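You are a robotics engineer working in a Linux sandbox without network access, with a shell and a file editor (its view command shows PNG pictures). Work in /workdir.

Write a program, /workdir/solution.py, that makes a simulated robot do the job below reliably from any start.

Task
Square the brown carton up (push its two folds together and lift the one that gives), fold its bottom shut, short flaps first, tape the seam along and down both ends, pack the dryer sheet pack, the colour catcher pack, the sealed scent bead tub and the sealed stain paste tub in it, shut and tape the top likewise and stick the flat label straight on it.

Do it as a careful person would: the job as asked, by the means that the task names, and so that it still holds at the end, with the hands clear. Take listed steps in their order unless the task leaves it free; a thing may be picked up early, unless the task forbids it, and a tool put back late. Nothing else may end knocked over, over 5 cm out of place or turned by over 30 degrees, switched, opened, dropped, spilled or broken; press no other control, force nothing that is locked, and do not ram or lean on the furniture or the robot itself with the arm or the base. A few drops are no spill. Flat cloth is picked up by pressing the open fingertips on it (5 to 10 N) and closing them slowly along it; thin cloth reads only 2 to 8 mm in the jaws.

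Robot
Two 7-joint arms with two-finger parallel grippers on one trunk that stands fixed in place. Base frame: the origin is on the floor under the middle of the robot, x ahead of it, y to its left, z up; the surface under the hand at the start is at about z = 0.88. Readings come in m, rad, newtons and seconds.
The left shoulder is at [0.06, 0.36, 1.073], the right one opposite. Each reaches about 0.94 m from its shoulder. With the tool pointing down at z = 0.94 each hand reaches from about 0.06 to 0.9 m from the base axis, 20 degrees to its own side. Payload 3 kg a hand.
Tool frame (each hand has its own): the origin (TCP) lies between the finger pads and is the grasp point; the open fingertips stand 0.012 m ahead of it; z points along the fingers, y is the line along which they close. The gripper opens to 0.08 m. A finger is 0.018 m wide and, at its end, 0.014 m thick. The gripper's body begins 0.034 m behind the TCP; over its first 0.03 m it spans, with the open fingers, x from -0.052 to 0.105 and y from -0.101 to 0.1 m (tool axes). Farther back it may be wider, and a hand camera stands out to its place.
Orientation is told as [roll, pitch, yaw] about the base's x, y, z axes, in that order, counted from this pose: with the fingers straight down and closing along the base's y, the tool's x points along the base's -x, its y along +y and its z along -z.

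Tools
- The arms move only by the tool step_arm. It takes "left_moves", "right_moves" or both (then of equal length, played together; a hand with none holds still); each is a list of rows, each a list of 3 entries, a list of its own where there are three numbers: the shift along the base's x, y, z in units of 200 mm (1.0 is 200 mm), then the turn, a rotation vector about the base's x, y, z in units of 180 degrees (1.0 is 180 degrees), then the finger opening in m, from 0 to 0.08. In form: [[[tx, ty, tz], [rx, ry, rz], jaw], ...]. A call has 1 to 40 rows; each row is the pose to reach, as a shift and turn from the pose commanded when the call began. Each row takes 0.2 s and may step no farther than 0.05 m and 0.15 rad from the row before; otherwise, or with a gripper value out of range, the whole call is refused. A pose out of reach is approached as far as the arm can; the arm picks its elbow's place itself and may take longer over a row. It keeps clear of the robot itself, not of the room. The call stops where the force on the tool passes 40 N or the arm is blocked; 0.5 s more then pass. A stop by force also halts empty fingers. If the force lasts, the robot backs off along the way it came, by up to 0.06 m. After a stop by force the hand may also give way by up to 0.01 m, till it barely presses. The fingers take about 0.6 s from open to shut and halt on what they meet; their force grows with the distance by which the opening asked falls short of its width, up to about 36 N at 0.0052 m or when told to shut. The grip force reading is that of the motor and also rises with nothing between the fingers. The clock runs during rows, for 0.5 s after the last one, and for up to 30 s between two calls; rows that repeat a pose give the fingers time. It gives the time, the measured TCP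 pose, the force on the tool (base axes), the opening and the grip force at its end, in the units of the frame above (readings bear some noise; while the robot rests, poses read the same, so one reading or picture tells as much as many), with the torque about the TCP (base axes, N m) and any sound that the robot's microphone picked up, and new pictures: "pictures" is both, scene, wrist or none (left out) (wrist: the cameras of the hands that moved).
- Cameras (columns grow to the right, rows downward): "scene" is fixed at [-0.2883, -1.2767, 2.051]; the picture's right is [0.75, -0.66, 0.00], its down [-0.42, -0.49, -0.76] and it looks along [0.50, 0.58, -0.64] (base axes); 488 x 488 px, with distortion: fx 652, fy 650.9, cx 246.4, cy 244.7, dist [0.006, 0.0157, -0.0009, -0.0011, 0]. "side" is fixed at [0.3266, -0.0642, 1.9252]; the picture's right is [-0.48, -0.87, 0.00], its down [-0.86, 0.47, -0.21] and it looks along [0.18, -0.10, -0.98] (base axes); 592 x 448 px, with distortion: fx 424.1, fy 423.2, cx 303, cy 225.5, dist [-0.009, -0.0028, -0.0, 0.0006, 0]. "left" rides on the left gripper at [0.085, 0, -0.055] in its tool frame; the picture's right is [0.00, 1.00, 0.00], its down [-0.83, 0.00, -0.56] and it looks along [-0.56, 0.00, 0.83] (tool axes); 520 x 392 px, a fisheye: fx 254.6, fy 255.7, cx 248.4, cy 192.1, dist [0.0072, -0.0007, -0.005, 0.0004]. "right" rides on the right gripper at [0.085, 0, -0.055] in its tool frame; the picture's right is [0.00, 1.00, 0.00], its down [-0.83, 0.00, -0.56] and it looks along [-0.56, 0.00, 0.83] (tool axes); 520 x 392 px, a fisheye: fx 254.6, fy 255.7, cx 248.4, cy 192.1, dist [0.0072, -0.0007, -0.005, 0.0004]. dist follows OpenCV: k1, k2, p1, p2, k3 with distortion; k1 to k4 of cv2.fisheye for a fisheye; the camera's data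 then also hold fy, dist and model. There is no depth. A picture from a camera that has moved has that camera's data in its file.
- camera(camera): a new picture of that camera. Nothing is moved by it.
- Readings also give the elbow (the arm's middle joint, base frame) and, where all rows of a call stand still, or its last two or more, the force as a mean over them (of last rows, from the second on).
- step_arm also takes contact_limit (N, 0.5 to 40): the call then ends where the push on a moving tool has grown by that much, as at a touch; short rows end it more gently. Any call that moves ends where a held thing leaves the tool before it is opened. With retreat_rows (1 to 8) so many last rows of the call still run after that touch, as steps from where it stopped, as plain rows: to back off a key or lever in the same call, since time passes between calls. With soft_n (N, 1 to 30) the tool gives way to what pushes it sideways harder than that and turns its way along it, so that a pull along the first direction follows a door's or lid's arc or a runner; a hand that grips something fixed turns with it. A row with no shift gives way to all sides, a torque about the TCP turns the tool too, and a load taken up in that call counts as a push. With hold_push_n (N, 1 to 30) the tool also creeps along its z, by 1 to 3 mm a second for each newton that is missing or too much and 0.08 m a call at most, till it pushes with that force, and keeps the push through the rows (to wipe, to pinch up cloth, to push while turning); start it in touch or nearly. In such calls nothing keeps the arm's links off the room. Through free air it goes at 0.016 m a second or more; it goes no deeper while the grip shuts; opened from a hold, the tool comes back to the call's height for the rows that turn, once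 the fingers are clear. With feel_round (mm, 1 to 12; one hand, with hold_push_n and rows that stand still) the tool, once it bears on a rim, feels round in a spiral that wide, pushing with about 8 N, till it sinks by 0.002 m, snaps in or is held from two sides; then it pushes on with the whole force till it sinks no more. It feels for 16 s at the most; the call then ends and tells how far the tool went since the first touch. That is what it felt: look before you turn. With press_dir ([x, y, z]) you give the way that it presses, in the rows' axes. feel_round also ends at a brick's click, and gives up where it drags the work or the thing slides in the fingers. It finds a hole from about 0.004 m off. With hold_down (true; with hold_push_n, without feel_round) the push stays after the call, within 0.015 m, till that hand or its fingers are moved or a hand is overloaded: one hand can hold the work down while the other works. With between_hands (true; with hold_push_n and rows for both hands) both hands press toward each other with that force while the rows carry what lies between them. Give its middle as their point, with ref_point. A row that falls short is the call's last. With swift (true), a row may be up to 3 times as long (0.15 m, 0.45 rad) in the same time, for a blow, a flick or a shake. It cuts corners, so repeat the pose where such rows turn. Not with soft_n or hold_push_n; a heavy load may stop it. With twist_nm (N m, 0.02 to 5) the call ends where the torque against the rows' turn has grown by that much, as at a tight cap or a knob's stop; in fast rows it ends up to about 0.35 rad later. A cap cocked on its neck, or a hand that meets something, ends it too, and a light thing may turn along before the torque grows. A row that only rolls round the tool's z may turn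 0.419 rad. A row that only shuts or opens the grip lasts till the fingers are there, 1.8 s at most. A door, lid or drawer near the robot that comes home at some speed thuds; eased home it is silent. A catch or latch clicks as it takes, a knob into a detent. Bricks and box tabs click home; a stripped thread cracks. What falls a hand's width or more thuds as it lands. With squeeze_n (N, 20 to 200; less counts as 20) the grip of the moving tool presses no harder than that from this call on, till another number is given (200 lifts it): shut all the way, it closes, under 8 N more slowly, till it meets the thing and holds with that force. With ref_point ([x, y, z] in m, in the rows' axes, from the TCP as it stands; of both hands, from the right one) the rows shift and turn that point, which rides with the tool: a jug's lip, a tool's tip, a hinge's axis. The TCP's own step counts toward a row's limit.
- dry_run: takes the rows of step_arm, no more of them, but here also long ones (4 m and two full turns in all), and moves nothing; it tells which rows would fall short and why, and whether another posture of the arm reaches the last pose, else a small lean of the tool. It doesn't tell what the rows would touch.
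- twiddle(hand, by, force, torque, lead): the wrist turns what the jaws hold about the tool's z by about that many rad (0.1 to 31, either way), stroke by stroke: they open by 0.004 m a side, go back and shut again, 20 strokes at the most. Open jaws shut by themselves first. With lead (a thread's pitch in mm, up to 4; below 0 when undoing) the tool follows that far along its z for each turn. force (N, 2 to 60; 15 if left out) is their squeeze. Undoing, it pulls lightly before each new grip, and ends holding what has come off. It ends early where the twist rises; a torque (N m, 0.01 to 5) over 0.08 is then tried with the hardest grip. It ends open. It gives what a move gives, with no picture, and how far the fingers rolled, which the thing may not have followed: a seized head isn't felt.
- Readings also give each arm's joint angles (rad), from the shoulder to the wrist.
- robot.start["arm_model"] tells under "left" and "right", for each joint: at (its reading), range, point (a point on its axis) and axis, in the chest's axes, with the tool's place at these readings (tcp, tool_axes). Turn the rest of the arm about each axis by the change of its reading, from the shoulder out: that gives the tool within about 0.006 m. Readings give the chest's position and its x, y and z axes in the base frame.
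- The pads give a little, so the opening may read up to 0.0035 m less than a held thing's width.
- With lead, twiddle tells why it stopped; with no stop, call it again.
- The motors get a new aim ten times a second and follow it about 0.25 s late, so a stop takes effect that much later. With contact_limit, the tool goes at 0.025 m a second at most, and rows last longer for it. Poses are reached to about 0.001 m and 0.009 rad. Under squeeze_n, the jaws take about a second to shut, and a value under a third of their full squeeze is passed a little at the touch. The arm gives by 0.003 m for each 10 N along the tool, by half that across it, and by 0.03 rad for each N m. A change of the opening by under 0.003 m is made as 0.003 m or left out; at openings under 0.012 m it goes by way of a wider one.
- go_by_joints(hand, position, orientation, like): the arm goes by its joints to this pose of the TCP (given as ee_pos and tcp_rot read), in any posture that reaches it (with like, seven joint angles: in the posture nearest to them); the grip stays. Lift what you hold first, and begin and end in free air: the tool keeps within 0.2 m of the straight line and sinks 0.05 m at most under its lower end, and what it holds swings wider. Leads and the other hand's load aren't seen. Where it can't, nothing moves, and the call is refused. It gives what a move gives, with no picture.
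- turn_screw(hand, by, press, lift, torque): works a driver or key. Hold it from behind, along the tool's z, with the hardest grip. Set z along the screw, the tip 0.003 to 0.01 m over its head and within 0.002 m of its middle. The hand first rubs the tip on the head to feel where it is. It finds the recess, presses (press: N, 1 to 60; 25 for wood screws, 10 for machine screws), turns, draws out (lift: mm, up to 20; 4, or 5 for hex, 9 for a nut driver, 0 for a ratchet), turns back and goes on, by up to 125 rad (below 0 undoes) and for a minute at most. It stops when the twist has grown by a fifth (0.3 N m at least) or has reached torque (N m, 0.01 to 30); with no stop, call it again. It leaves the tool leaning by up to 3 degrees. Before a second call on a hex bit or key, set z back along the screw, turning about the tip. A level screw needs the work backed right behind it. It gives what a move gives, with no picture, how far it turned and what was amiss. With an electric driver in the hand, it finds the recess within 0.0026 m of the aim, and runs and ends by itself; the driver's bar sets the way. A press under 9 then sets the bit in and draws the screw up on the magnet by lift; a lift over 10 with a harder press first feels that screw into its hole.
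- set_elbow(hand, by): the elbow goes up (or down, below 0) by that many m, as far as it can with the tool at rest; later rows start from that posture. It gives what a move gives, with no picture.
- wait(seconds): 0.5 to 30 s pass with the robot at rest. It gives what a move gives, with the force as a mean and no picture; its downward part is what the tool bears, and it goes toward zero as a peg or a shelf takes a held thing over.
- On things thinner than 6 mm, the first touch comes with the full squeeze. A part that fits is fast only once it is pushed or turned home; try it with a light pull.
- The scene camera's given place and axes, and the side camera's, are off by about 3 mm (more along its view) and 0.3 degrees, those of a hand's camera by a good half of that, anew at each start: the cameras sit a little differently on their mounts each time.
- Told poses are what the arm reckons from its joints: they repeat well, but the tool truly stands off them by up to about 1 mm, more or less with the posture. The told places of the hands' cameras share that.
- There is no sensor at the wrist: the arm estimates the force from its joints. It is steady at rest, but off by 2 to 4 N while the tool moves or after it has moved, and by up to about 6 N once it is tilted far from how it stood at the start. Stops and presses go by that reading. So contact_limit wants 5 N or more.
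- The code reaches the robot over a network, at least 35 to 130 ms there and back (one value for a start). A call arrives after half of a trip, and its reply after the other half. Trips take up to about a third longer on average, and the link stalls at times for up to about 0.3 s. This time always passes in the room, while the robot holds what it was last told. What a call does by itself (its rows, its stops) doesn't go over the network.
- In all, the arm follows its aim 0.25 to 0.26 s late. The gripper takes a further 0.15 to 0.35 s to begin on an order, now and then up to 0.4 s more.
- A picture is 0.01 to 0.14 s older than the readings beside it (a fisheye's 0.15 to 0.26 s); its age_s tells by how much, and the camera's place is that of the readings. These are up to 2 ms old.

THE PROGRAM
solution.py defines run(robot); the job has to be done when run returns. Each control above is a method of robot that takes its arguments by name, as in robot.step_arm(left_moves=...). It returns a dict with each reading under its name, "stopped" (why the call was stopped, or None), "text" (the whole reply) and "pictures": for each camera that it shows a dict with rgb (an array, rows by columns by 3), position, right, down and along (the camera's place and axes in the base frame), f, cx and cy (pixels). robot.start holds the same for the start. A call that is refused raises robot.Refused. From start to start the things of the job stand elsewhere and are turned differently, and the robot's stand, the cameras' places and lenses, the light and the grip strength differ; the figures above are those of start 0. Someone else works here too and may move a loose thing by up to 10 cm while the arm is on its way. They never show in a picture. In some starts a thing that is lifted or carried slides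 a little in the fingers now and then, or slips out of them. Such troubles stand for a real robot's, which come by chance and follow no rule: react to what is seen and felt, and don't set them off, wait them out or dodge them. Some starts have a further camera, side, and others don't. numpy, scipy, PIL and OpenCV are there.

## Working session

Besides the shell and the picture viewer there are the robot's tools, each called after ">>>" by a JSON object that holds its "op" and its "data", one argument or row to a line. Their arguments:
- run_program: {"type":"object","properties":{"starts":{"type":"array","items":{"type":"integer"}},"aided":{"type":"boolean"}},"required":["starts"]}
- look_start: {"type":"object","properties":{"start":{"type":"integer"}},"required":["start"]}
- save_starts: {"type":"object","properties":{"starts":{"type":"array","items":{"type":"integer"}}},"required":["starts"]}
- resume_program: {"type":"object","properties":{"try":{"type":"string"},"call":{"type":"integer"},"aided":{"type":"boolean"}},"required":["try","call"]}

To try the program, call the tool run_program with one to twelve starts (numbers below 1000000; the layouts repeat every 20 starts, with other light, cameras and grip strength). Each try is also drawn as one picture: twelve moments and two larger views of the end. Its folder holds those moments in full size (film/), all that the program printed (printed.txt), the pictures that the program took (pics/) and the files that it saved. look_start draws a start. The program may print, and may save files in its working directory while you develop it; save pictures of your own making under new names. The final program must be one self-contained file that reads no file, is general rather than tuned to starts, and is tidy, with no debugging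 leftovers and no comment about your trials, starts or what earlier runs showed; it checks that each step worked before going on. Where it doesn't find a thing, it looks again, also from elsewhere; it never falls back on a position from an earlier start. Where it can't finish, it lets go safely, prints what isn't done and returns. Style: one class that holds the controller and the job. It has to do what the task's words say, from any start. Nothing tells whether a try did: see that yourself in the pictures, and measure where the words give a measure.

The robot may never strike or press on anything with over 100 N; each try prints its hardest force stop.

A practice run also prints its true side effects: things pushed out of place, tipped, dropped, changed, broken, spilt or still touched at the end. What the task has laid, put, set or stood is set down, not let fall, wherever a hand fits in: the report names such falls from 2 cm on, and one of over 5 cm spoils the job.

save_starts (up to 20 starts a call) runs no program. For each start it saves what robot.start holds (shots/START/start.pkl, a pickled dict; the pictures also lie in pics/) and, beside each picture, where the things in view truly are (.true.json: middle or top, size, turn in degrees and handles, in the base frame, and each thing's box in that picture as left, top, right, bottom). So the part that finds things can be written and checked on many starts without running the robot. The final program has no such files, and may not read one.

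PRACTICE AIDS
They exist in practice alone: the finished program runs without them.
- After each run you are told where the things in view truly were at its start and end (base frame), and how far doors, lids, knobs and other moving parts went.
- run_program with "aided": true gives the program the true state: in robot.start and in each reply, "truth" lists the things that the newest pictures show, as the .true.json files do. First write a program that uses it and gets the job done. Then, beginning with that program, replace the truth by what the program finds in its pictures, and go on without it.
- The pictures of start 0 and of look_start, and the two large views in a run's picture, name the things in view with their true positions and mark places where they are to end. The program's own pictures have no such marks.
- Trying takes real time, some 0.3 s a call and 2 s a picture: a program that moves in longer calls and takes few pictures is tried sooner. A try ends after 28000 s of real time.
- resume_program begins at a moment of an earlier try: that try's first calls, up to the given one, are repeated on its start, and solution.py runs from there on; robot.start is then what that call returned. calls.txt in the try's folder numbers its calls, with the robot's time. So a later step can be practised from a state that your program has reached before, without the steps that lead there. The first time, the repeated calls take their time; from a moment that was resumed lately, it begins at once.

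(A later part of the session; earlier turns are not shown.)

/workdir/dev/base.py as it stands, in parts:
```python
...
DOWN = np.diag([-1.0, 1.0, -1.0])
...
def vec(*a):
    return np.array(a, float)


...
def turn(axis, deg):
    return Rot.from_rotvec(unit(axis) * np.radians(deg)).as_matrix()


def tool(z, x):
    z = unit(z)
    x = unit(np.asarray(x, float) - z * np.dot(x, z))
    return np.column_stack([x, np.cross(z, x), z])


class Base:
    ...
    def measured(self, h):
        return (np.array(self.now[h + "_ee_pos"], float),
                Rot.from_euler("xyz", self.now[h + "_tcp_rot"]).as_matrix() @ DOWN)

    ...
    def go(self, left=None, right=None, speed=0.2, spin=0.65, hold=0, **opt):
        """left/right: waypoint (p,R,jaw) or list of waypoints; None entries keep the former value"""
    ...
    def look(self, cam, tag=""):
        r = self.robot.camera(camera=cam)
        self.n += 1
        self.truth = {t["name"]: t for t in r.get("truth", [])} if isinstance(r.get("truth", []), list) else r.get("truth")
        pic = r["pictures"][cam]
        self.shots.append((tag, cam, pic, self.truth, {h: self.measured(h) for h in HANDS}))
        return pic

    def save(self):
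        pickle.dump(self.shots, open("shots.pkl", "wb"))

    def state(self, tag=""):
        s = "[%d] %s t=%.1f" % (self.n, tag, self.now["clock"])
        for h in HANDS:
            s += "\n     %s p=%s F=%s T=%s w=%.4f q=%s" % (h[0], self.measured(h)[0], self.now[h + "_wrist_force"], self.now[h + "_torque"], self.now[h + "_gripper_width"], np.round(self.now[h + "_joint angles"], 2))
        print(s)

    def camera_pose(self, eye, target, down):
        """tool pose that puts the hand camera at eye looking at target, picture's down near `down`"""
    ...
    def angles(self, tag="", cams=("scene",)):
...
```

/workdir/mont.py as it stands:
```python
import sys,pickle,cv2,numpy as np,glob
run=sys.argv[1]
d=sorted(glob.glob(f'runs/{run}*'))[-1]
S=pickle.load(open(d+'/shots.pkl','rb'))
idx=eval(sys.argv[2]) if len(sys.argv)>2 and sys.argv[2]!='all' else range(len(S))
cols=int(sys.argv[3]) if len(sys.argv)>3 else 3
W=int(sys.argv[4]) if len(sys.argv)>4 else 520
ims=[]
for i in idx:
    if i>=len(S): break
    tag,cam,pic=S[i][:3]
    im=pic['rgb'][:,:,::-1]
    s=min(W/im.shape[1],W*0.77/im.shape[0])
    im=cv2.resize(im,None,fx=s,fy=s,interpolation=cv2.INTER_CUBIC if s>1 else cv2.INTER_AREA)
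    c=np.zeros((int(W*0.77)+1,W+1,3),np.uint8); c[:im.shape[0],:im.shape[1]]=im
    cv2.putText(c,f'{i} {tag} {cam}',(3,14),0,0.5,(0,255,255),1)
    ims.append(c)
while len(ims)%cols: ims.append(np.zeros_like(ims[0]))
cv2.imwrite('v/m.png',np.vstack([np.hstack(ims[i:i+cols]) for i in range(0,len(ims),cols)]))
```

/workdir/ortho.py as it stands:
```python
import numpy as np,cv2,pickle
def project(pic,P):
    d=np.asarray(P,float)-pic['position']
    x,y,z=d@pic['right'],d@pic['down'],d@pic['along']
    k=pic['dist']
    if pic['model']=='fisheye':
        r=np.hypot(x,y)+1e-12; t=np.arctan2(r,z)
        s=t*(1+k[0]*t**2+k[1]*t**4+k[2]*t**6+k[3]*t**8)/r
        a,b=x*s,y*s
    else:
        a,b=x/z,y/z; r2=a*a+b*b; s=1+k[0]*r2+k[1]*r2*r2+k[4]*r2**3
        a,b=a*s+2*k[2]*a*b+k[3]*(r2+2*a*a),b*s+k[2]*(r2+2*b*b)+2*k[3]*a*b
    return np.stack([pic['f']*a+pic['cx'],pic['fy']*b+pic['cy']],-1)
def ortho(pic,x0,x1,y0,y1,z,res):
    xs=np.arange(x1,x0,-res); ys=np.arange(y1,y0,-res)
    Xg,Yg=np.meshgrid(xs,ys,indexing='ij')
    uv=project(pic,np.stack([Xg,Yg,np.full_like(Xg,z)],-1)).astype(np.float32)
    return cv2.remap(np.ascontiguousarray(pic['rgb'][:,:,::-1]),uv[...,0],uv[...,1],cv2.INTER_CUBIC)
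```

>>> {"op": "resume_program", "data": {
  "try": "008_start11",
  "call": 20,
  "aided": true
}}

```text
start 11: the program ran to its end; ended at 35 s after 12 calls; force stops 0; side effects: welcome is still touched; welcome left is still touched; welcome right is still touched; picture: runs/009_start11/film.png
truly, at the start (base frame, m): brown carton middle [0.553, -0.233, 0.882], turned -89.0 degrees; dryer sheet pack middle [0.52, 0.075, 0.917], turned -90.0 degrees; brown carton inside top [0.513, -0.234, 0.976], turned -89.0 degrees; colour catcher pack middle [0.52, -0.035, 0.915], turned -90.0 degrees; sealed scent bead tub middle [0.44, 0.075, 0.916], turned -90.0 degrees; sealed stain paste tub middle [0.44, -0.035, 0.912], turned -90.0 degrees; flat label middle [0.64, 0.02, 0.967], turned -90.0 degrees; label feeder middle [0.666, 0.02, 0.929], turned -90.0 degrees; supplies work board middle [0.565, 0.02, 0.886], turned -90.0 degrees; brown carton back bottom flap middle [0.464, -0.42, 0.892], turned to 0.0 degrees (shut 90.0, open 0.0); brown carton back wall middle [0.557, -0.418, 0.892], turned to 178.0 degrees (shut 90.0, open 0.0); brown carton right bottom flap middle [0.469, -0.433, 0.885], turned to -0.0 degrees (shut 90.0, open 0.0); brown carton right wall middle [0.557, -0.431, 0.885], turned to 2.0 degrees (shut 90.0, open 0.0); brown carton back top flap middle [0.65, -0.416, 0.892], turned to 0.0 degrees (shut 90.0, open 0.0); brown carton right top flap middle [0.646, -0.429, 0.885], turned to -0.0 degrees (shut 90.0, open 0.0); brown carton front bottom flap middle [0.46, -0.235, 0.882], turned to 0.0 degrees (shut 90.0, open 0.0)
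truly, at the end (base frame, m): brown carton middle [0.558, -0.334, 0.886], turned -89.0 degrees; dryer sheet pack middle [0.52, 0.075, 0.917], turned -90.0 degrees; brown carton inside top [0.517, -0.339, 0.98], turned -89.0 degrees; colour catcher pack middle [0.52, -0.035, 0.915], turned -90.0 degrees; sealed scent bead tub middle [0.44, 0.075, 0.916], turned -90.0 degrees; sealed stain paste tub middle [0.44, -0.035, 0.912], turned -90.0 degrees; flat label middle [0.64, 0.02, 0.967], turned -90.0 degrees; brown carton left wall middle [0.556, -0.298, 0.954], turned to 42.9 degrees (shut 90.0, open 0.0); red tape gun middle [0.549, -0.68, 0.921], turned 4.0 degrees; brown carton back wall middle [0.56, -0.474, 1.011], turned to 137.1 degrees (shut 90.0, open 0.0); brown carton right bottom flap middle [0.472, -0.512, 0.943], turned to -0.1 degrees (shut 90.0, open 0.0); brown carton left bottom flap middle [0.468, -0.3, 0.953], turned to 0.0 degrees (shut 90.0, open 0.0); brown carton left top flap middle [0.645, -0.296, 0.955], turned to 0.0 degrees (shut 90.0, open 0.0); tape gun work board middle [0.556, -0.68, 0.886], turned -86.0 degrees; brown carton back top flap middle [0.652, -0.472, 1.012], turned to 0.1 degrees (shut 90.0, open 0.0); brown carton back bottom flap middle [0.467, -0.476, 1.01], turned to 0.1 degrees (shut 90.0, open 0.0)
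truly, parts that move: brown carton back bottom flap turns from 90 (shut) to 0 (open) degrees: 0 at the start, 0 to 0.1 on the way, 0.1 at the end; brown carton back wall turns from 90 (shut) to 0 (open) degrees: 178 at the start, 113.1 to 178 on the way, 137.1 at the end; brown carton right bottom flap turns from 90 (shut) to 0 (open) degrees: -0 at the start, -0.1 to -0 on the way, -0.1 at the end; brown carton right wall turns from 90 (shut) to 0 (open) degrees: 2 at the start, 2 to 66.9 on the way, 42.9 at the end; brown carton back top flap turns from 90 (shut) to 0 (open) degrees: 0 at the start, 0 to 0.1 on the way, 0.1 at the end; brown carton right top flap turns from 90 (shut) to 0 (open) degrees: -0 at the start, -0 to -0 on the way, -0 at the end; brown carton front bottom flap turns from 90 (shut) to 0 (open) degrees: 0 at the start, 0 to 0.2 on the way, 0.2 at the end; brown carton left wall turns from 90 (shut) to 0 (open) degrees: 2 at the start, 2 to 66.9 on the way, 42.9 at the end
[2] arc30 [0.559, -0.286, 0.882] -89.0 0 {'lw': 28.4, 'bw': 151.6, 'lBf': -0.0, 'ltf': -0.0, 'rBf': -0.0, 'bBf': 0.0, 'fBf': 0.0} F [-0.6, 15.6, -0.4] [1.2, -12.2, 2.5]
[4] arc45 [0.56, -0.327, 0.884] -89.0 1 {'lw': 46.0, 'rw': 46.0, 'bw': 134.0, 'lBf': -0.0, 'ltf': -0.0, 'rBf': -0.0, 'bBf': 0.0, 'btf': 0.0} F [-1.0, 17.5, -1.7] [1.5, -15.5, 8.8]
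[6] arc60 [0.558, -0.334, 0.888] -89.0 2 {'rw': 66.9, 'lw': 66.9, 'bw': 113.1, 'rBf': -0.1, 'lBf': 0.0, 'ltf': 0.0, 'fBf': 0.2, 'btf': 0.1, 'ftf': 0.1} F [-0.6, 1.1, -0.8] [0.3, -3.7, 0.7]
[8] rel [0.558, -0.335, 0.889] -89.0 1 {'rw': 54.9, 'lw': 54.9, 'bw': 125.1, 'rBf': -0.1, 'lBf': 0.0, 'ltf': 0.0, 'btf': 0.1, 'fBf': 0.2, 'bBf': 0.1} F [-0.6, 0.5, -1.3] [-1.7, -3.0, -1.2]
[10] rel [0.558, -0.335, 0.886] -89.0 2 {'lw': 42.9, 'bw': 137.1, 'rBf': -0.1, 'lBf': 0.0, 'ltf': 0.0, 'btf': 0.1, 'bBf': 0.1} F [-0.6, 0.0, -0.4] [-0.5, 0.3, -0.8]
[11] rel [0.558, -0.334, 0.886] -89.0 2 {'lw': 42.9, 'bw': 137.1, 'rBf': -0.1, 'lBf': 0.0, 'ltf': 0.0, 'btf': 0.1, 'bBf': 0.1} F [-0.5, 0.5, -0.7] [-0.2, -0.4, -0.6]
[11]  t=35.3
     l p=[ 0.5543 -0.2156  0.8969] F=[-0.5, 0.5, -0.7] T=[0.05, 0.13, 0.02] w=0.0400 q=[ 1.41  0.88 -0.78  1.57  1.45  0.86  1.54]
     r p=[ 0.5634 -0.5902  0.9972] F=[-0.2, -0.4, -0.6] T=[-0.19, 0.07, -0.01] w=0.0400 q=[-0.32  0.1  -0.11  2.14  0.02  0.91  1.11]
```

```bash
cd /workdir; cat > dev/e3.py <<'E'

def run(robot):
    c = Base(robot)
    c.jaw = {"left": 0.04, "right": 0.04}
    try:
        u = turn(Z, -89) @ X; w = np.cross(Z, u)
        p = c.aim["right"][0]
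        for k in range(1,4):
            c.go(right=(p + 0.02 * k * u - 0.012 * k * Z,), speed=0.04)
            c.angles("rel")
        c.now = robot.wait(seconds=10)
        c.angles("rel", ("scene", "side"))
    finally:
        c.save()
E
cat dev/base.py dev/e3.py > solution.py; tail -3 runs/009*/calls.txt
```

```text
30 29.7 s camera
31 35.3 s wait
32 35.4 s camera
```

>>> {"op": "resume_program", "data": {
  "try": "009_start11",
  "call": 30,
  "aided": true
}}

```text
start 11: the program ran to its end; ended at 44 s after 9 calls; force stops 0; side effects: welcome tape is still touched; welcome left is still touched; picture: runs/010_start11/film.png
truly, at the start (base frame, m): brown carton middle [0.553, -0.233, 0.882], turned -89.0 degrees; dryer sheet pack middle [0.52, 0.075, 0.917], turned -90.0 degrees; brown carton inside top [0.513, -0.234, 0.976], turned -89.0 degrees; colour catcher pack middle [0.52, -0.035, 0.915], turned -90.0 degrees; sealed scent bead tub middle [0.44, 0.075, 0.916], turned -90.0 degrees; sealed stain paste tub middle [0.44, -0.035, 0.912], turned -90.0 degrees; flat label middle [0.64, 0.02, 0.967], turned -90.0 degrees; label feeder middle [0.666, 0.02, 0.929], turned -90.0 degrees; supplies work board middle [0.565, 0.02, 0.886], turned -90.0 degrees; brown carton back bottom flap middle [0.464, -0.42, 0.892], turned to 0.0 degrees (shut 90.0, open 0.0); brown carton back wall middle [0.557, -0.418, 0.892], turned to 178.0 degrees (shut 90.0, open 0.0); brown carton right bottom flap middle [0.469, -0.433, 0.885], turned to -0.0 degrees (shut 90.0, open 0.0); brown carton right wall middle [0.557, -0.431, 0.885], turned to 2.0 degrees (shut 90.0, open 0.0); brown carton back top flap middle [0.65, -0.416, 0.892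], turned to 0.0 degrees (shut 90.0, open 0.0); brown carton right top flap middle [0.646, -0.429, 0.885], turned to -0.0 degrees (shut 90.0, open 0.0); brown carton front bottom flap middle [0.46, -0.235, 0.882], turned to 0.0 degrees (shut 90.0, open 0.0)
truly, at the end (base frame, m): brown carton middle [0.558, -0.334, 0.886], turned -89.0 degrees; dryer sheet pack middle [0.52, 0.075, 0.917], turned -90.0 degrees; brown carton inside top [0.519, -0.339, 0.98], turned -89.0 degrees; colour catcher pack middle [0.52, -0.035, 0.915], turned -90.0 degrees; sealed scent bead tub middle [0.44, 0.075, 0.916], turned -90.0 degrees; sealed stain paste tub middle [0.44, -0.035, 0.912], turned -90.0 degrees; flat label middle [0.64, 0.02, 0.967], turned -90.0 degrees; red tape gun middle [0.55, -0.684, 0.921], turned 3.0 degrees; tape gun work board middle [0.556, -0.68, 0.886], turned -86.0 degrees; brown carton left wall middle [0.558, -0.319, 0.916], turned to 16.1 degrees (shut 90.0, open 0.0); brown carton left bottom flap middle [0.469, -0.321, 0.916], turned to 0.0 degrees (shut 90.0, open 0.0); brown carton left top flap middle [0.646, -0.317, 0.916], turned to 0.0 degrees (shut 90.0, open 0.0); brown carton back wall middle [0.563, -0.514, 0.934], turned to 163.9 degrees (shut 90.0, open 0.0); brown carton front bottom flap middle [0.466, -0.337, 0.886], turned to 0.3 degrees (shut 90.0, open 0.0); brown carton front top flap middle [0.651, -0.332, 0.886], turned to 0.1 degrees (shut 90.0, open 0.0); brown carton right bottom flap middle [0.474, -0.532, 0.904], turned to -0.1 degrees (shut 90.0, open 0.0)
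truly, parts that move: brown carton back bottom flap turns from 90 (shut) to 0 (open) degrees: 0 at the start, 0 to 0.1 on the way, 0.1 at the end; brown carton back wall turns from 90 (shut) to 0 (open) degrees: 178 at the start, 113.1 to 178 on the way, 163.9 at the end; brown carton right bottom flap turns from 90 (shut) to 0 (open) degrees: -0 at the start, -0.1 to -0 on the way, -0.1 at the end; brown carton right wall turns from 90 (shut) to 0 (open) degrees: 2 at the start, 2 to 2 on the way, 2 at the end; brown carton back top flap turns from 90 (shut) to 0 (open) degrees: 0 at the start, 0 to 0.1 on the way, 0.1 at the end; brown carton right top flap turns from 90 (shut) to 0 (open) degrees: -0 at the start, -0 to -0 on the way, -0 at the end; brown carton front bottom flap turns from 90 (shut) to 0 (open) degrees: 0 at the start, 0 to 0.3 on the way, 0.3 at the end; brown carton left wall turns from 90 (shut) to 0 (open) degrees: 17.1 at the start, 16.1 to 66.9 on the way, 16.1 at the end
[2] rel [0.558, -0.334, 0.886] -89.0 2 {'lw': 30.9, 'bw': 149.1, 'lBf': 0.0, 'ltf': 0.0, 'rBf': -0.1, 'bBf': 0.1, 'btf': 0.1} F [-0.5, -0.1, -0.3] [0.8, -3.4, 0.1]
[4] rel [0.558, -0.334, 0.886] -89.0 2 {'lw': 20.0, 'bw': 160.0, 'lBf': 0.0, 'ltf': 0.0, 'rBf': -0.1, 'fBf': 0.3, 'ftf': 0.1} F [-0.8, 0.3, -0.5] [-0.1, -1.0, -0.4]
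[6] rel [0.558, -0.334, 0.886] -89.0 2 {'lw': 16.3, 'lBf': 0.0, 'ltf': 0.0, 'bw': 163.7, 'fBf': 0.3, 'ftf': 0.1, 'rBf': -0.1} F [-0.3, -0.5, -0.5] [-0.5, 0.3, -2.7]
[8] rel [0.558, -0.334, 0.886] -89.0 2 {'lw': 16.1, 'lBf': 0.0, 'ltf': 0.0, 'bw': 163.9, 'fBf': 0.3, 'ftf': 0.1, 'rBf': -0.1} F [-0.5, -0.6, -0.5] [-0.2, -0.3, -2.7]
```

```bash
cd /workdir
cat > dev/e4.py <<'E'

def run(robot):
    c = Base(robot)
    try:
        c.go(right=(vec(0.5, -0.66, 1.1), DOWN), left=(vec(0.55, -0.2, 1.0), turn(X, -15) @ tool(-Z, Y), 0.06))
        c.look("right")
        g = c.truth["red tape gun"]; print(g)
        G = turn(Z, g["yaw"])
        hp = np.array(g["handles"][0]) + G @ vec(0.042, 0, 0)
        c.go(right=[(hp + 0.06 * Z, G @ DOWN, 0.05)], left=(vec(0.55, -0.2, 0.912),))
        c.go(left=(vec(0.55, -0.2, 0.895),), contact_limit=8)
        c.go(left=(None,), hold=5, hold_push_n=15, hold_down=True)
        c.go(right=(hp,), speed=0.08, hold=2)
        c.state("before")
        c.go(right=(None, None, 0.0), hold=3)
        c.look("right", "grip")
        c.go(right=(hp + 0.1 * Z,), speed=0.08, hold=3)
        c.state("lifted"); c.look("right", "lifted"); print(c.truth.get("red tape gun"))
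        grip = vec(-0.192, 0.034, 0)
        def pose(p, phi):
            Gm = turn(Y, -phi) @ np.column_stack([-Z, X, -Y])
            return (p + Gm @ grip, Gm @ DOWN)
        y = -0.36
        c.go(right=[(hp + 0.25 * Z,), pose(vec(0.62, y, 0.96), 20)])
        c.state("over"); c.look("right", "over"); print(c.truth.get("red tape gun")); c.look("left", "over"); c.look("scene")
        c.go(right=pose(vec(0.62, y, 0.93), 20))
        c.go(right=pose(vec(0.62, y, 0.90), 20), contact_limit=5)
        c.state("touch"); c.look("left", "touch")
        p = c.aim["right"][0]
        for k in range(1, 6):
            c.go(right=(p - 0.02 * k * X,), speed=0.03)
            c.state("pull")
            if k % 2: c.look("left", "pull")
        c.look("scene"); c.look("right")
    finally:
        c.save()
E
cat dev/base.py dev/e4.py > solution.py
```

```text
(no output)
```

>>> {"op": "run_program", "data": {
  "starts": [11],
  "aided": true
}}

```text
start 11: the program ran to its end; ended at 31 s after 27 calls; force stops 0; side effects: welcome tape is still touched; welcome left is still touched; welcome left bottom is still touched; picture: runs/011_start11/film.png
truly, at the start (base frame, m): brown carton middle [0.553, -0.233, 0.882], turned -89.0 degrees; dryer sheet pack middle [0.52, 0.075, 0.917], turned -90.0 degrees; brown carton inside top [0.513, -0.234, 0.976], turned -89.0 degrees; colour catcher pack middle [0.52, -0.035, 0.915], turned -90.0 degrees; sealed scent bead tub middle [0.44, 0.075, 0.916], turned -90.0 degrees; sealed stain paste tub middle [0.44, -0.035, 0.912], turned -90.0 degrees; flat label middle [0.64, 0.02, 0.967], turned -90.0 degrees; label feeder middle [0.666, 0.02, 0.929], turned -90.0 degrees; supplies work board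 middle [0.565, 0.02, 0.886], turned -90.0 degrees; brown carton back bottom flap middle [0.464, -0.42, 0.892], turned to 0.0 degrees (shut 90.0, open 0.0); brown carton back wall middle [0.557, -0.418, 0.892], turned to 178.0 degrees (shut 90.0, open 0.0); brown carton right bottom flap middle [0.469, -0.433, 0.885], turned to -0.0 degrees (shut 90.0, open 0.0); brown carton right wall middle [0.557, -0.431, 0.885], turned to 2.0 degrees (shut 90.0, open 0.0); brown carton back top flap middle [0.65, -0.416, 0.892], turned to 0.0 degrees (shut 90.0, open 0.0); brown carton right top flap middle [0.646, -0.429, 0.885], turned to -0.0 degrees (shut 90.0, open 0.0); brown carton front bottom flap middle [0.46, -0.235, 0.882], turned to 0.0 degrees (shut 90.0, open 0.0)
truly, at the end (base frame, m): brown carton middle [0.554, -0.235, 0.882], turned -89.0 degrees; dryer sheet pack middle [0.52, 0.075, 0.917], turned -90.0 degrees; brown carton inside top [0.514, -0.236, 0.976], turned -89.0 degrees; colour catcher pack middle [0.52, -0.035, 0.915], turned -90.0 degrees; sealed scent bead tub middle [0.44, 0.075, 0.916], turned -90.0 degrees; sealed stain paste tub middle [0.44, -0.035, 0.912], turned -90.0 degrees; flat label middle [0.64, 0.02, 0.967], turned -90.0 degrees; brown carton left wall middle [0.554, -0.223, 0.889], turned to 2.0 degrees (shut 90.0, open 0.0); red tape gun middle [0.52, -0.36, 1.056], turned 0.0 degrees; brown carton left bottom flap middle [0.465, -0.225, 0.889], turned to 0.0 degrees (shut 90.0, open 0.0); brown carton left top flap middle [0.642, -0.221, 0.889], turned to 0.0 degrees (shut 90.0, open 0.0); brown carton front bottom flap middle [0.461, -0.237, 0.882], turned to 0.0 degrees (shut 90.0, open 0.0); brown carton front top flap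 middle [0.647, -0.233, 0.882], turned to 0.0 degrees (shut 90.0, open 0.0); brown carton back bottom flap middle [0.465, -0.422, 0.892], turned to 0.0 degrees (shut 90.0, open 0.0); brown carton back wall middle [0.558, -0.42, 0.892], turned to 178.0 degrees (shut 90.0, open 0.0); supplies work board middle [0.565, 0.02, 0.886], turned -90.0 degrees
truly, parts that move: brown carton back bottom flap turns from 90 (shut) to 0 (open) degrees: 0 at the start, 0 to 0 on the way, 0 at the end; brown carton back wall turns from 90 (shut) to 0 (open) degrees: 178 at the start, 178 to 178 on the way, 178 at the end; brown carton right bottom flap turns from 90 (shut) to 0 (open) degrees: -0 at the start, -0 to -0 on the way, -0 at the end; brown carton right wall turns from 90 (shut) to 0 (open) degrees: 2 at the start, 2 to 2 on the way, 2 at the end; brown carton back top flap turns from 90 (shut) to 0 (open) degrees: 0 at the start, 0 to 0.4 on the way, 0.4 at the end; brown carton right top flap turns from 90 (shut) to 0 (open) degrees: -0 at the start, -0 to -0 on the way, -0 at the end; brown carton front bottom flap turns from 90 (shut) to 0 (open) degrees: 0 at the start, 0 to 0 on the way, 0 at the end; brown carton left wall turns from 90 (shut) to 0 (open) degrees: 2 at the start, 2 to 2 on the way, 2 at the end
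5]
{'name': 'red tape gun', 'centre': [0.55, -0.681, 1.02], 'size': [0.307, 0.125, 0.058], 'yaw': 4.0, 'tilt': 0, 'foot_top_z': [0.99, 1.05], 'handles': [[0.458, -0.705, 1.02]]}
[11] over t=20.3
     l p=[ 0.5512 -0.2023  0.9035] F=[-1.1, 1.7, 14.9] T=[0.0, 0.21, 0.13] w=0.0601 q=[ 0.55  0.73  0.34  1.54 -0.05  0.7  -0.75]
     r p=[ 0.5858 -0.3608  1.1518] F=[-0.3, -1.1, -4.8] T=[-0.12, 0.07, -0.39] w=0.0220 q=[-0.23  0.2  -0.21  2.    1.34  1.95  0.54]
{'name': 'red tape gun', 'centre': [0.62, -0.36, 1.108], 'size': [0.307, 0.125, 0.058], 'yaw': 0.0, 'tilt': 90, 'foot_top_z': [0.943, 1.274], 'handles': [[0.572, -0.36, 1.19]]}
   [16] stopped in row 1 (right hand): the force on the tool changed by as much as was asked; the commanded pose now lies on the row's line, as far along as the tool got
[16] touch t=23.2
     l p=[ 0.5512 -0.2023  0.9035] F=[-0.7, 1.6, 14.6] T=[-0.01, 0.21, 0.16] w=0.0601 q=[ 0.55  0.73  0.34  1.54 -0.05  0.7  -0.75]
     r p=[ 0.5856 -0.3599  1.0992] F=[-0.3, -1.3, -3.5] T=[-0.11, 0.12, -0.35] w=0.0220 q=[-0.23  0.28 -0.21  2.02  1.32  1.93  0.44]
[18] pull t=24.7
     l p=[ 0.5512 -0.2023  0.9035] F=[-0.4, 1.4, 14.4] T=[-0.03, 0.19, 0.14] w=0.0601 q=[ 0.55  0.73  0.34  1.54 -0.05  0.7  -0.75]
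     r p=[ 0.566  -0.3604  1.0994] F=[0.9, -0.8, -2.4] T=[-0.1, 0.05, -0.26] w=0.0220 q=[-0.24  0.24 -0.22  2.08  1.3   1.93  0.42]
[20] pull t=26.2
     l p=[ 0.5512 -0.2023  0.9035] F=[-0.3, 1.7, 14.3] T=[-0.04, 0.24, 0.18] w=0.0601 q=[ 0.55  0.73  0.34  1.54 -0.05  0.7  -0.75]
     r p=[ 0.5463 -0.3602  1.0996] F=[1.6, -1.8, 1.5] T=[-0.35, -0.22, -0.27] w=0.0220 q=[-0.24  0.19 -0.22  2.15  1.27  1.93  0.4 ]
[21] pull t=27.6
     l p=[ 0.5511 -0.2024  0.9035] F=[-0.5, 1.5, 14.4] T=[0.0, 0.21, 0.17] w=0.0601 q=[ 0.55  0.73  0.34  1.54 -0.05  0.7  -0.75]
     r p=[ 0.5264 -0.3606  1.0995] F=[0.1, -0.2, -0.8] T=[-0.01, 0.03, -0.33] w=0.0220 q=[-0.25  0.14 -0.23  2.21  1.25  1.93  0.38]
[23] pull t=29.1
     l p=[ 0.5511 -0.2024  0.9035] F=[-0.8, 1.7, 15.0] T=[-0.02, 0.19, 0.15] w=0.0601 q=[ 0.55  0.73  0.34  1.54 -0.05  0.7  -0.75]
     r p=[ 0.5061 -0.3602  1.0997] F=[1.6, -0.7, -1.0] T=[-0.07, -0.03, -0.21] w=0.0220 q=[-0.26  0.1  -0.24  2.27  1.22  1.93  0.36]
[24] pull t=30.4
     l p=[ 0.5511 -0.2024  0.9035] F=[-0.5, 1.3, 14.2] T=[-0.03, 0.19, 0.15] w=0.0601 q=[ 0.55  0.73  0.34  1.54 -0.05  0.7  -0.75]
     r p=[ 0.4857 -0.3601  1.0995] F=[-0.9, -1.9, -1.5] T=[-0.02, -0.01, -0.44] w=0.0220 q=[-0.26  0.05 -0.25  2.33  1.2   1.93  0.35]
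```

```bash
cd /workdir; head -9 runs/011*/printed.txt | cut -c1-200; python3 mont.py 011 "[2,3,5,7,8,9]" 3 560
```

```text
{'name': 'red tape gun', 'centre': [0.549, -0.68, 0.921], 'size': [0.307, 0.125, 0.058], 'yaw': 4.0, 'tilt': 0, 'foot_top_z': [0.892, 0.95], 'handles': [[0.457, -0.704, 0.921]]}
   [4] stopped in row 1 (left hand): the force on the tool changed by as much as was asked; the commanded pose now lies on the row's line, as far along as the tool got
[6] before t=9.8
     l p=[ 0.5506 -0.2015  0.9034] F=[-3.3, 4.6, 15.4] T=[0.05, 0.23, 0.12] w=0.0601 q=[ 0.55  0.73  0.34  1.54 -0.05  0.71 -0.75]
     r p=[ 0.4979 -0.701   0.9219] F=[0.6, -3.0, -1.3] T=[0.28, 0.2, 0.04] w=0.0499 q=[-0.32  0.24 -0.34  2.19  0.12  0.73 -0.81]
[9] lifted t=15.0
     l p=[ 0.5511 -0.202   0.9035] F=[-2.5, 3.6, 13.8] T=[0.01, 0.18, 0.1] w=0.0601 q=[ 0.55  0.73  0.34  1.54 -0.05  0.71 -0.75]
     r p=[ 0.4987 -0.7018  1.0206] F=[-2.0, -1.8, -4.4] T=[0.1, 0.11, -0.04] w=0.0220 q=[-0.3   0.09 -0.36  2.11  0.04  0.96 -0.75]
{'name': 'red tape gun', 'centre': [0.55, -0.681, 1.02], 'size': [0.307, 0.125, 0.058], 'yaw': 4.0, 'tilt': 0, 'foot_top_z': [0.99, 1.05], 'handles': [[0.458, -0.705, 1.02]]}
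```

View /workdir/v/m.png

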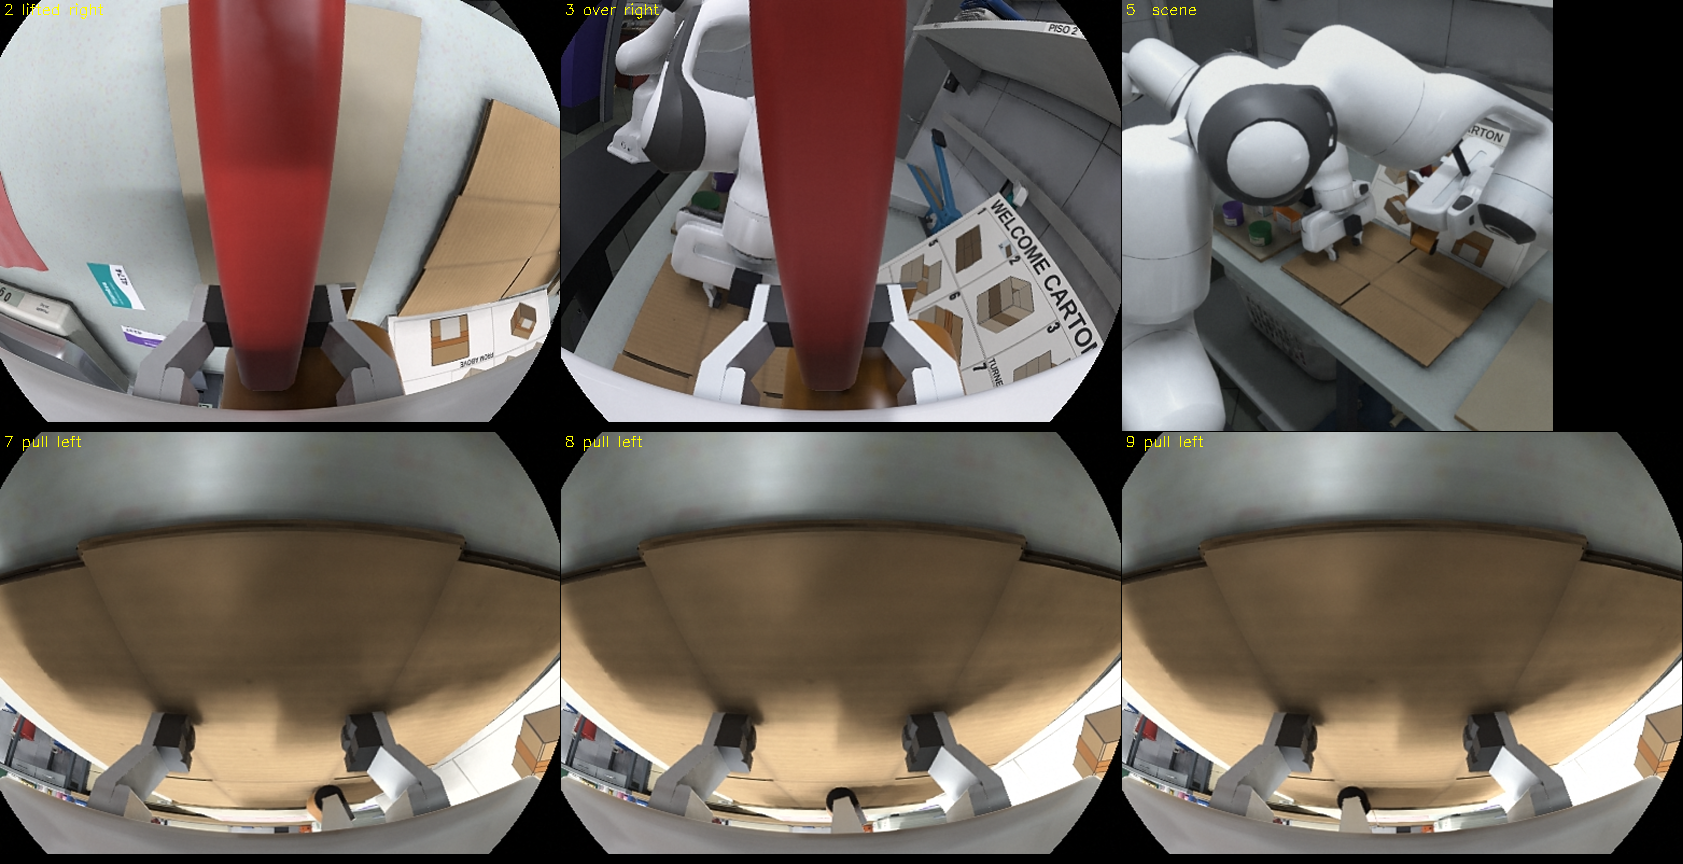

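```bash
cd /workdir; cat > dev/e5.py <<'E'

def run(robot):
    c = Base(robot)
    try:
        grip = vec(-0.192, 0.034, 0)
        def pose(p, phi):
            Gm = turn(Y, -phi) @ np.column_stack([-Z, X, -Y])
            return (p + Gm @ grip, Gm @ DOWN)
        p = c.aim["right"][0] - (pose(0 * X, 20)[0])
        print(p)
        def st(t): print(t, c.now["right_wrist_force"], c.now["right_torque"], c.now["right_gripper_width"])
        c.go(left=[(vec(0.55, -0.2, 1.0),), c.camera_pose(vec(0.55, -0.22, 0.97), vec(0.55, -0.35, 0.87), Z) + (0.08,)])
        c.look("left", "laid"); st("laid")
        c.go(right=pose(p + 0.01 * Z, 20), speed=0.03)
        c.look("left", "up"); st("up")
        c.go(right=pose(p + 0.01 * Z, -10), spin=0.2)
        c.look("left", "-10"); st("-10")
        c.go(right=pose(p + 0.01 * Z, -35), spin=0.2)
        c.look("left", "-35"); st("-35")
        c.go(right=pose(p + 0.025 * Z, -35), speed=0.03)
        c.look("left", "up"); st("up")
        c.go(right=pose(p + 0.05 * Z, -35), speed=0.03)
        c.look("left", "up"); st("up")
        print(c.truth.keys())
        c.go(right=pose(p + 0.08 * Z, -35), speed=0.03)
        c.look("left", "up"); st("up")
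    finally:
        c.save()
E
cat dev/base.py dev/e5.py > solution.py; tail -1 runs/011*/calls.txt
```

```text
27 30.7 s camera
```

>>> {"op": "resume_program", "data": {
  "try": "011_start11",
  "call": 25,
  "aided": true
}}

```text
start 11: the program ran to its end; ended at 46 s after 14 calls; force stops 0; side effects: welcome tape is still touched; picture: runs/012_start11/film.png
truly, at the start (base frame, m): brown carton middle [0.553, -0.233, 0.882], turned -89.0 degrees; dryer sheet pack middle [0.52, 0.075, 0.917], turned -90.0 degrees; brown carton inside top [0.513, -0.234, 0.976], turned -89.0 degrees; colour catcher pack middle [0.52, -0.035, 0.915], turned -90.0 degrees; sealed scent bead tub middle [0.44, 0.075, 0.916], turned -90.0 degrees; sealed stain paste tub middle [0.44, -0.035, 0.912], turned -90.0 degrees; flat label middle [0.64, 0.02, 0.967], turned -90.0 degrees; label feeder middle [0.666, 0.02, 0.929], turned -90.0 degrees; supplies work board middle [0.565, 0.02, 0.886], turned -90.0 degrees; brown carton back bottom flap middle [0.464, -0.42, 0.892], turned to 0.0 degrees (shut 90.0, open 0.0); brown carton back wall middle [0.557, -0.418, 0.892], turned to 178.0 degrees (shut 90.0, open 0.0); brown carton right bottom flap middle [0.469, -0.433, 0.885], turned to -0.0 degrees (shut 90.0, open 0.0); brown carton right wall middle [0.557, -0.431, 0.885], turned to 2.0 degrees (shut 90.0, open 0.0); brown carton back top flap middle [0.65, -0.416, 0.892], turned to 0.0 degrees (shut 90.0, open 0.0); brown carton right top flap middle [0.646, -0.429, 0.885], turned to -0.0 degrees (shut 90.0, open 0.0); brown carton front bottom flap middle [0.46, -0.235, 0.882], turned to 0.0 degrees (shut 90.0, open 0.0)
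truly, at the end (base frame, m): dryer sheet pack middle [0.52, 0.075, 0.917], turned -90.0 degrees; brown carton inside top [0.514, -0.236, 0.976], turned -89.0 degrees; colour catcher pack middle [0.52, -0.035, 0.915], turned -90.0 degrees; sealed scent bead tub middle [0.44, 0.075, 0.916], turned -90.0 degrees; sealed stain paste tub middle [0.44, -0.035, 0.912], turned -90.0 degrees; flat label middle [0.64, 0.02, 0.967], turned -90.0 degrees; red tape gun middle [0.642, -0.372, 1.073], turned -159.0 degrees; brown carton left wall middle [0.553, -0.222, 0.889], turned to 2.0 degrees (shut 90.0, open 0.0); brown carton back wall middle [0.558, -0.42, 0.892], turned to 178.0 degrees (shut 90.0, open 0.0); brown carton right wall middle [0.559, -0.433, 0.885], turned to 2.0 degrees (shut 90.0, open 0.0); brown carton front bottom flap middle [0.461, -0.237, 0.882], turned to -0.0 degrees (shut 90.0, open 0.0); brown carton left bottom flap middle [0.465, -0.225, 0.889], turned to 0.0 degrees (shut 90.0, open 0.0); brown carton front top flap middle [0.646, -0.233, 0.882], turned to -0.0 degrees (shut 90.0, open 0.0); brown carton back bottom flap middle [0.466, -0.422, 0.892], turned to 0.0 degrees (shut 90.0, open 0.0); brown carton left top flap middle [0.642, -0.22, 0.889], turned to 0.0 degrees (shut 90.0, open 0.0); brown carton back top flap middle [0.651, -0.418, 0.892], turned to 0.3 degrees (shut 90.0, open 0.0)
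truly, parts that move: brown carton back bottom flap turns from 90 (shut) to 0 (open) degrees: 0 at the start, 0 to 0 on the way, 0 at the end; brown carton back wall turns from 90 (shut) to 0 (open) degrees: 178 at the start, 178 to 178 on the way, 178 at the end; brown carton right bottom flap turns from 90 (shut) to 0 (open) degrees: -0 at the start, -0 to -0 on the way, -0 at the end; brown carton right wall turns from 90 (shut) to 0 (open) degrees: 2 at the start, 2 to 2 on the way, 2 at the end; brown carton back top flap turns from 90 (shut) to 0 (open) degrees: 0 at the start, 0 to 0.4 on the way, 0.3 at the end; brown carton right top flap turns from 90 (shut) to 0 (open) degrees: -0 at the start, -0 to -0 on the way, -0 at the end; brown carton front bottom flap turns from 90 (shut) to 0 (open) degrees: 0 at the start, 0 to 0 on the way, -0 at the end; brown carton left wall turns from 90 (shut) to 0 (open) degrees: 2 at the start, 2 to 2 on the way, 2 at the end
[ 0.5194 -0.3601  0.9075]
laid [1.6, -4.5, -4.3] [-0.41, 0.08, -0.36] 0.022
up [-0.2, -2.4, -5.6] [-0.12, 0.22, -0.37] 0.022
-10 [0.4, -4.9, -3.3] [-0.41, 0.16, -0.12] 0.022
-35 [-0.6, -2.1, -3.9] [-0.1, -0.16, -0.48] 0.022
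up [-1.0, -0.8, -3.9] [-0.03, -0.14, -0.58] 0.022
up [-0.3, -1.1, -4.0] [-0.01, -0.12, -0.46] 0.022
dict_keys(['dryer sheet pack', 'brown carton inside', 'colour catcher pack', 'sealed scent bead tub', 'sealed stain paste tub', 'flat label', 'red tape gun', 'brown carton left wall', 'brown carton back wall', 'brown carton right wall', 'brown carton front bottom flap', 'brown carton left bottom flap', 'brown carton front top flap', 'brown carton back bottom flap', 'brown carton left top flap', 'brown carton back top flap'])
up [0.8, -2.6, -2.9] [-0.22, -0.12, -0.24] 0.022
```

```bash
cd /workdir; python3 mont.py 012 "[0,1,3,4,5,6]" 3 600
```

```text
(no output)
```

View /workdir/v/m.png

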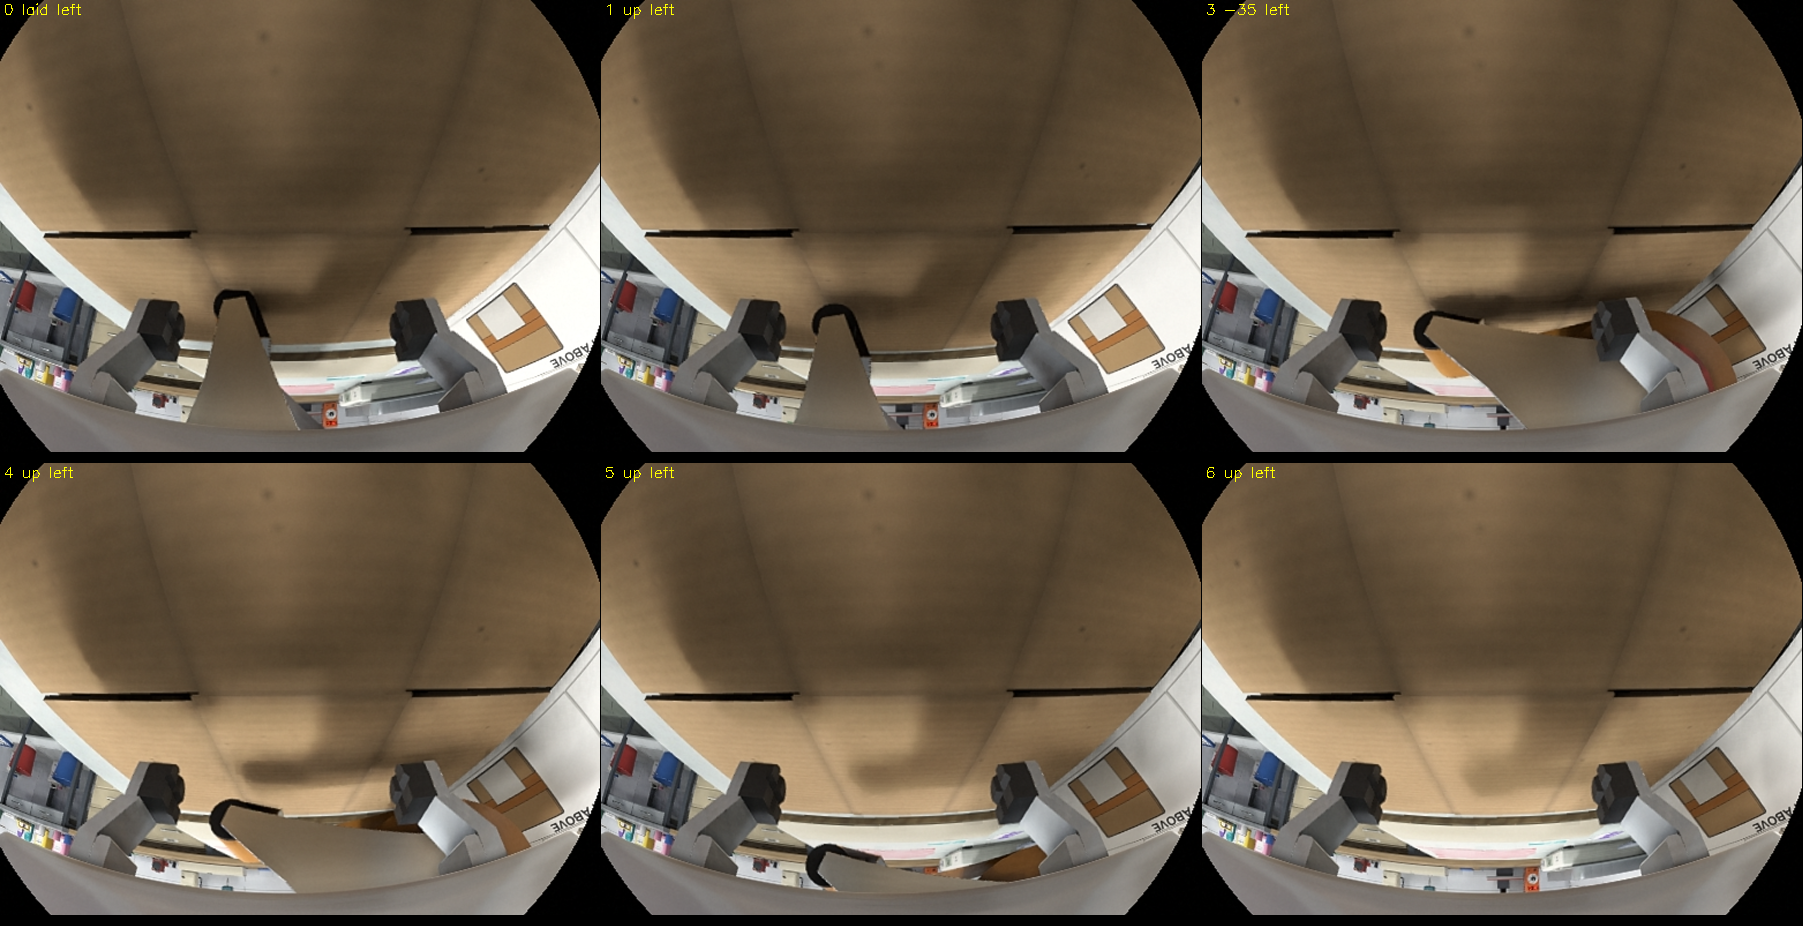

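```bash
cd /workdir; cat > dev/e5.py <<'E'

def run(robot):
    c = Base(robot)
    try:
        grip = vec(-0.192, 0.034, 0)
        def pose(p, phi):
            Gm = turn(Y, -phi) @ np.column_stack([-Z, X, -Y])
            return (p + Gm @ grip, Gm @ DOWN)
        def st(t): print(t, c.measured("right")[0], c.now["right_wrist_force"], c.now["right_torque"], c.now["right_gripper_width"])
        # close looks: gun flat, nose pointing left
        Gm = turn(Z, 70)
        p = vec(0.55, -0.2, 0.96)
        c.go(left=(vec(0.5, 0.05, 1.2), DOWN, 0.08))
        c.go(right=[(p + Gm @ grip + 0.1 * Z, Gm @ DOWN), (p + Gm @ grip,)])
        for eye, dn in ((vec(0.0, 0.012, 0.11), -X), (vec(0.03, 0.08, 0.09), Z), (vec(0.09, 0.05, 0.04), Z)):
            c.go(left=c.camera_pose(p + Gm @ eye, p + Gm @ vec(0.01, 0.01, -0.01), Gm @ dn))
            c.look("left", "nose")
        c.go(left=(vec(0.5, 0.05, 1.2), DOWN, 0.08))
        c.go(right=[(p + Gm @ grip + 0.1 * Z, Gm @ DOWN), pose(vec(0.6, -0.36, 0.96), 20)])
        c.go(left=[(vec(0.55, -0.2, 1.0), turn(X, -15) @ tool(-Z, Y), 0.06), (vec(0.55, -0.2, 0.912),)])
        c.go(left=(None,), hold=8, hold_push_n=15, hold_down=True)
        for y, phi in ((-0.36, 20), (-0.42, -25), (-0.48, 55)):
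            c.go(right=[pose(vec(0.6, y, 0.95), phi), pose(vec(0.6, y, 0.915), phi)])
            for z in (0.906, 0.903, 0.900, 0.897):
                c.go(right=pose(vec(0.6, y, z), phi), hold=2); st("press")
            for k in range(1, 4):
                c.go(right=pose(vec(0.6 - 0.03 * k, y, z), phi), speed=0.03); st("pull")
            c.look("scene", str(phi))
            c.go(right=pose(vec(0.51, y, 0.93), phi), speed=0.03); st("up")
            c.look("scene", str(phi))
    finally:
        c.save()
E
cat dev/base.py dev/e5.py > solution.py; tail -1 runs/012*/calls.txt
```

```text
39 46.0 s camera
```

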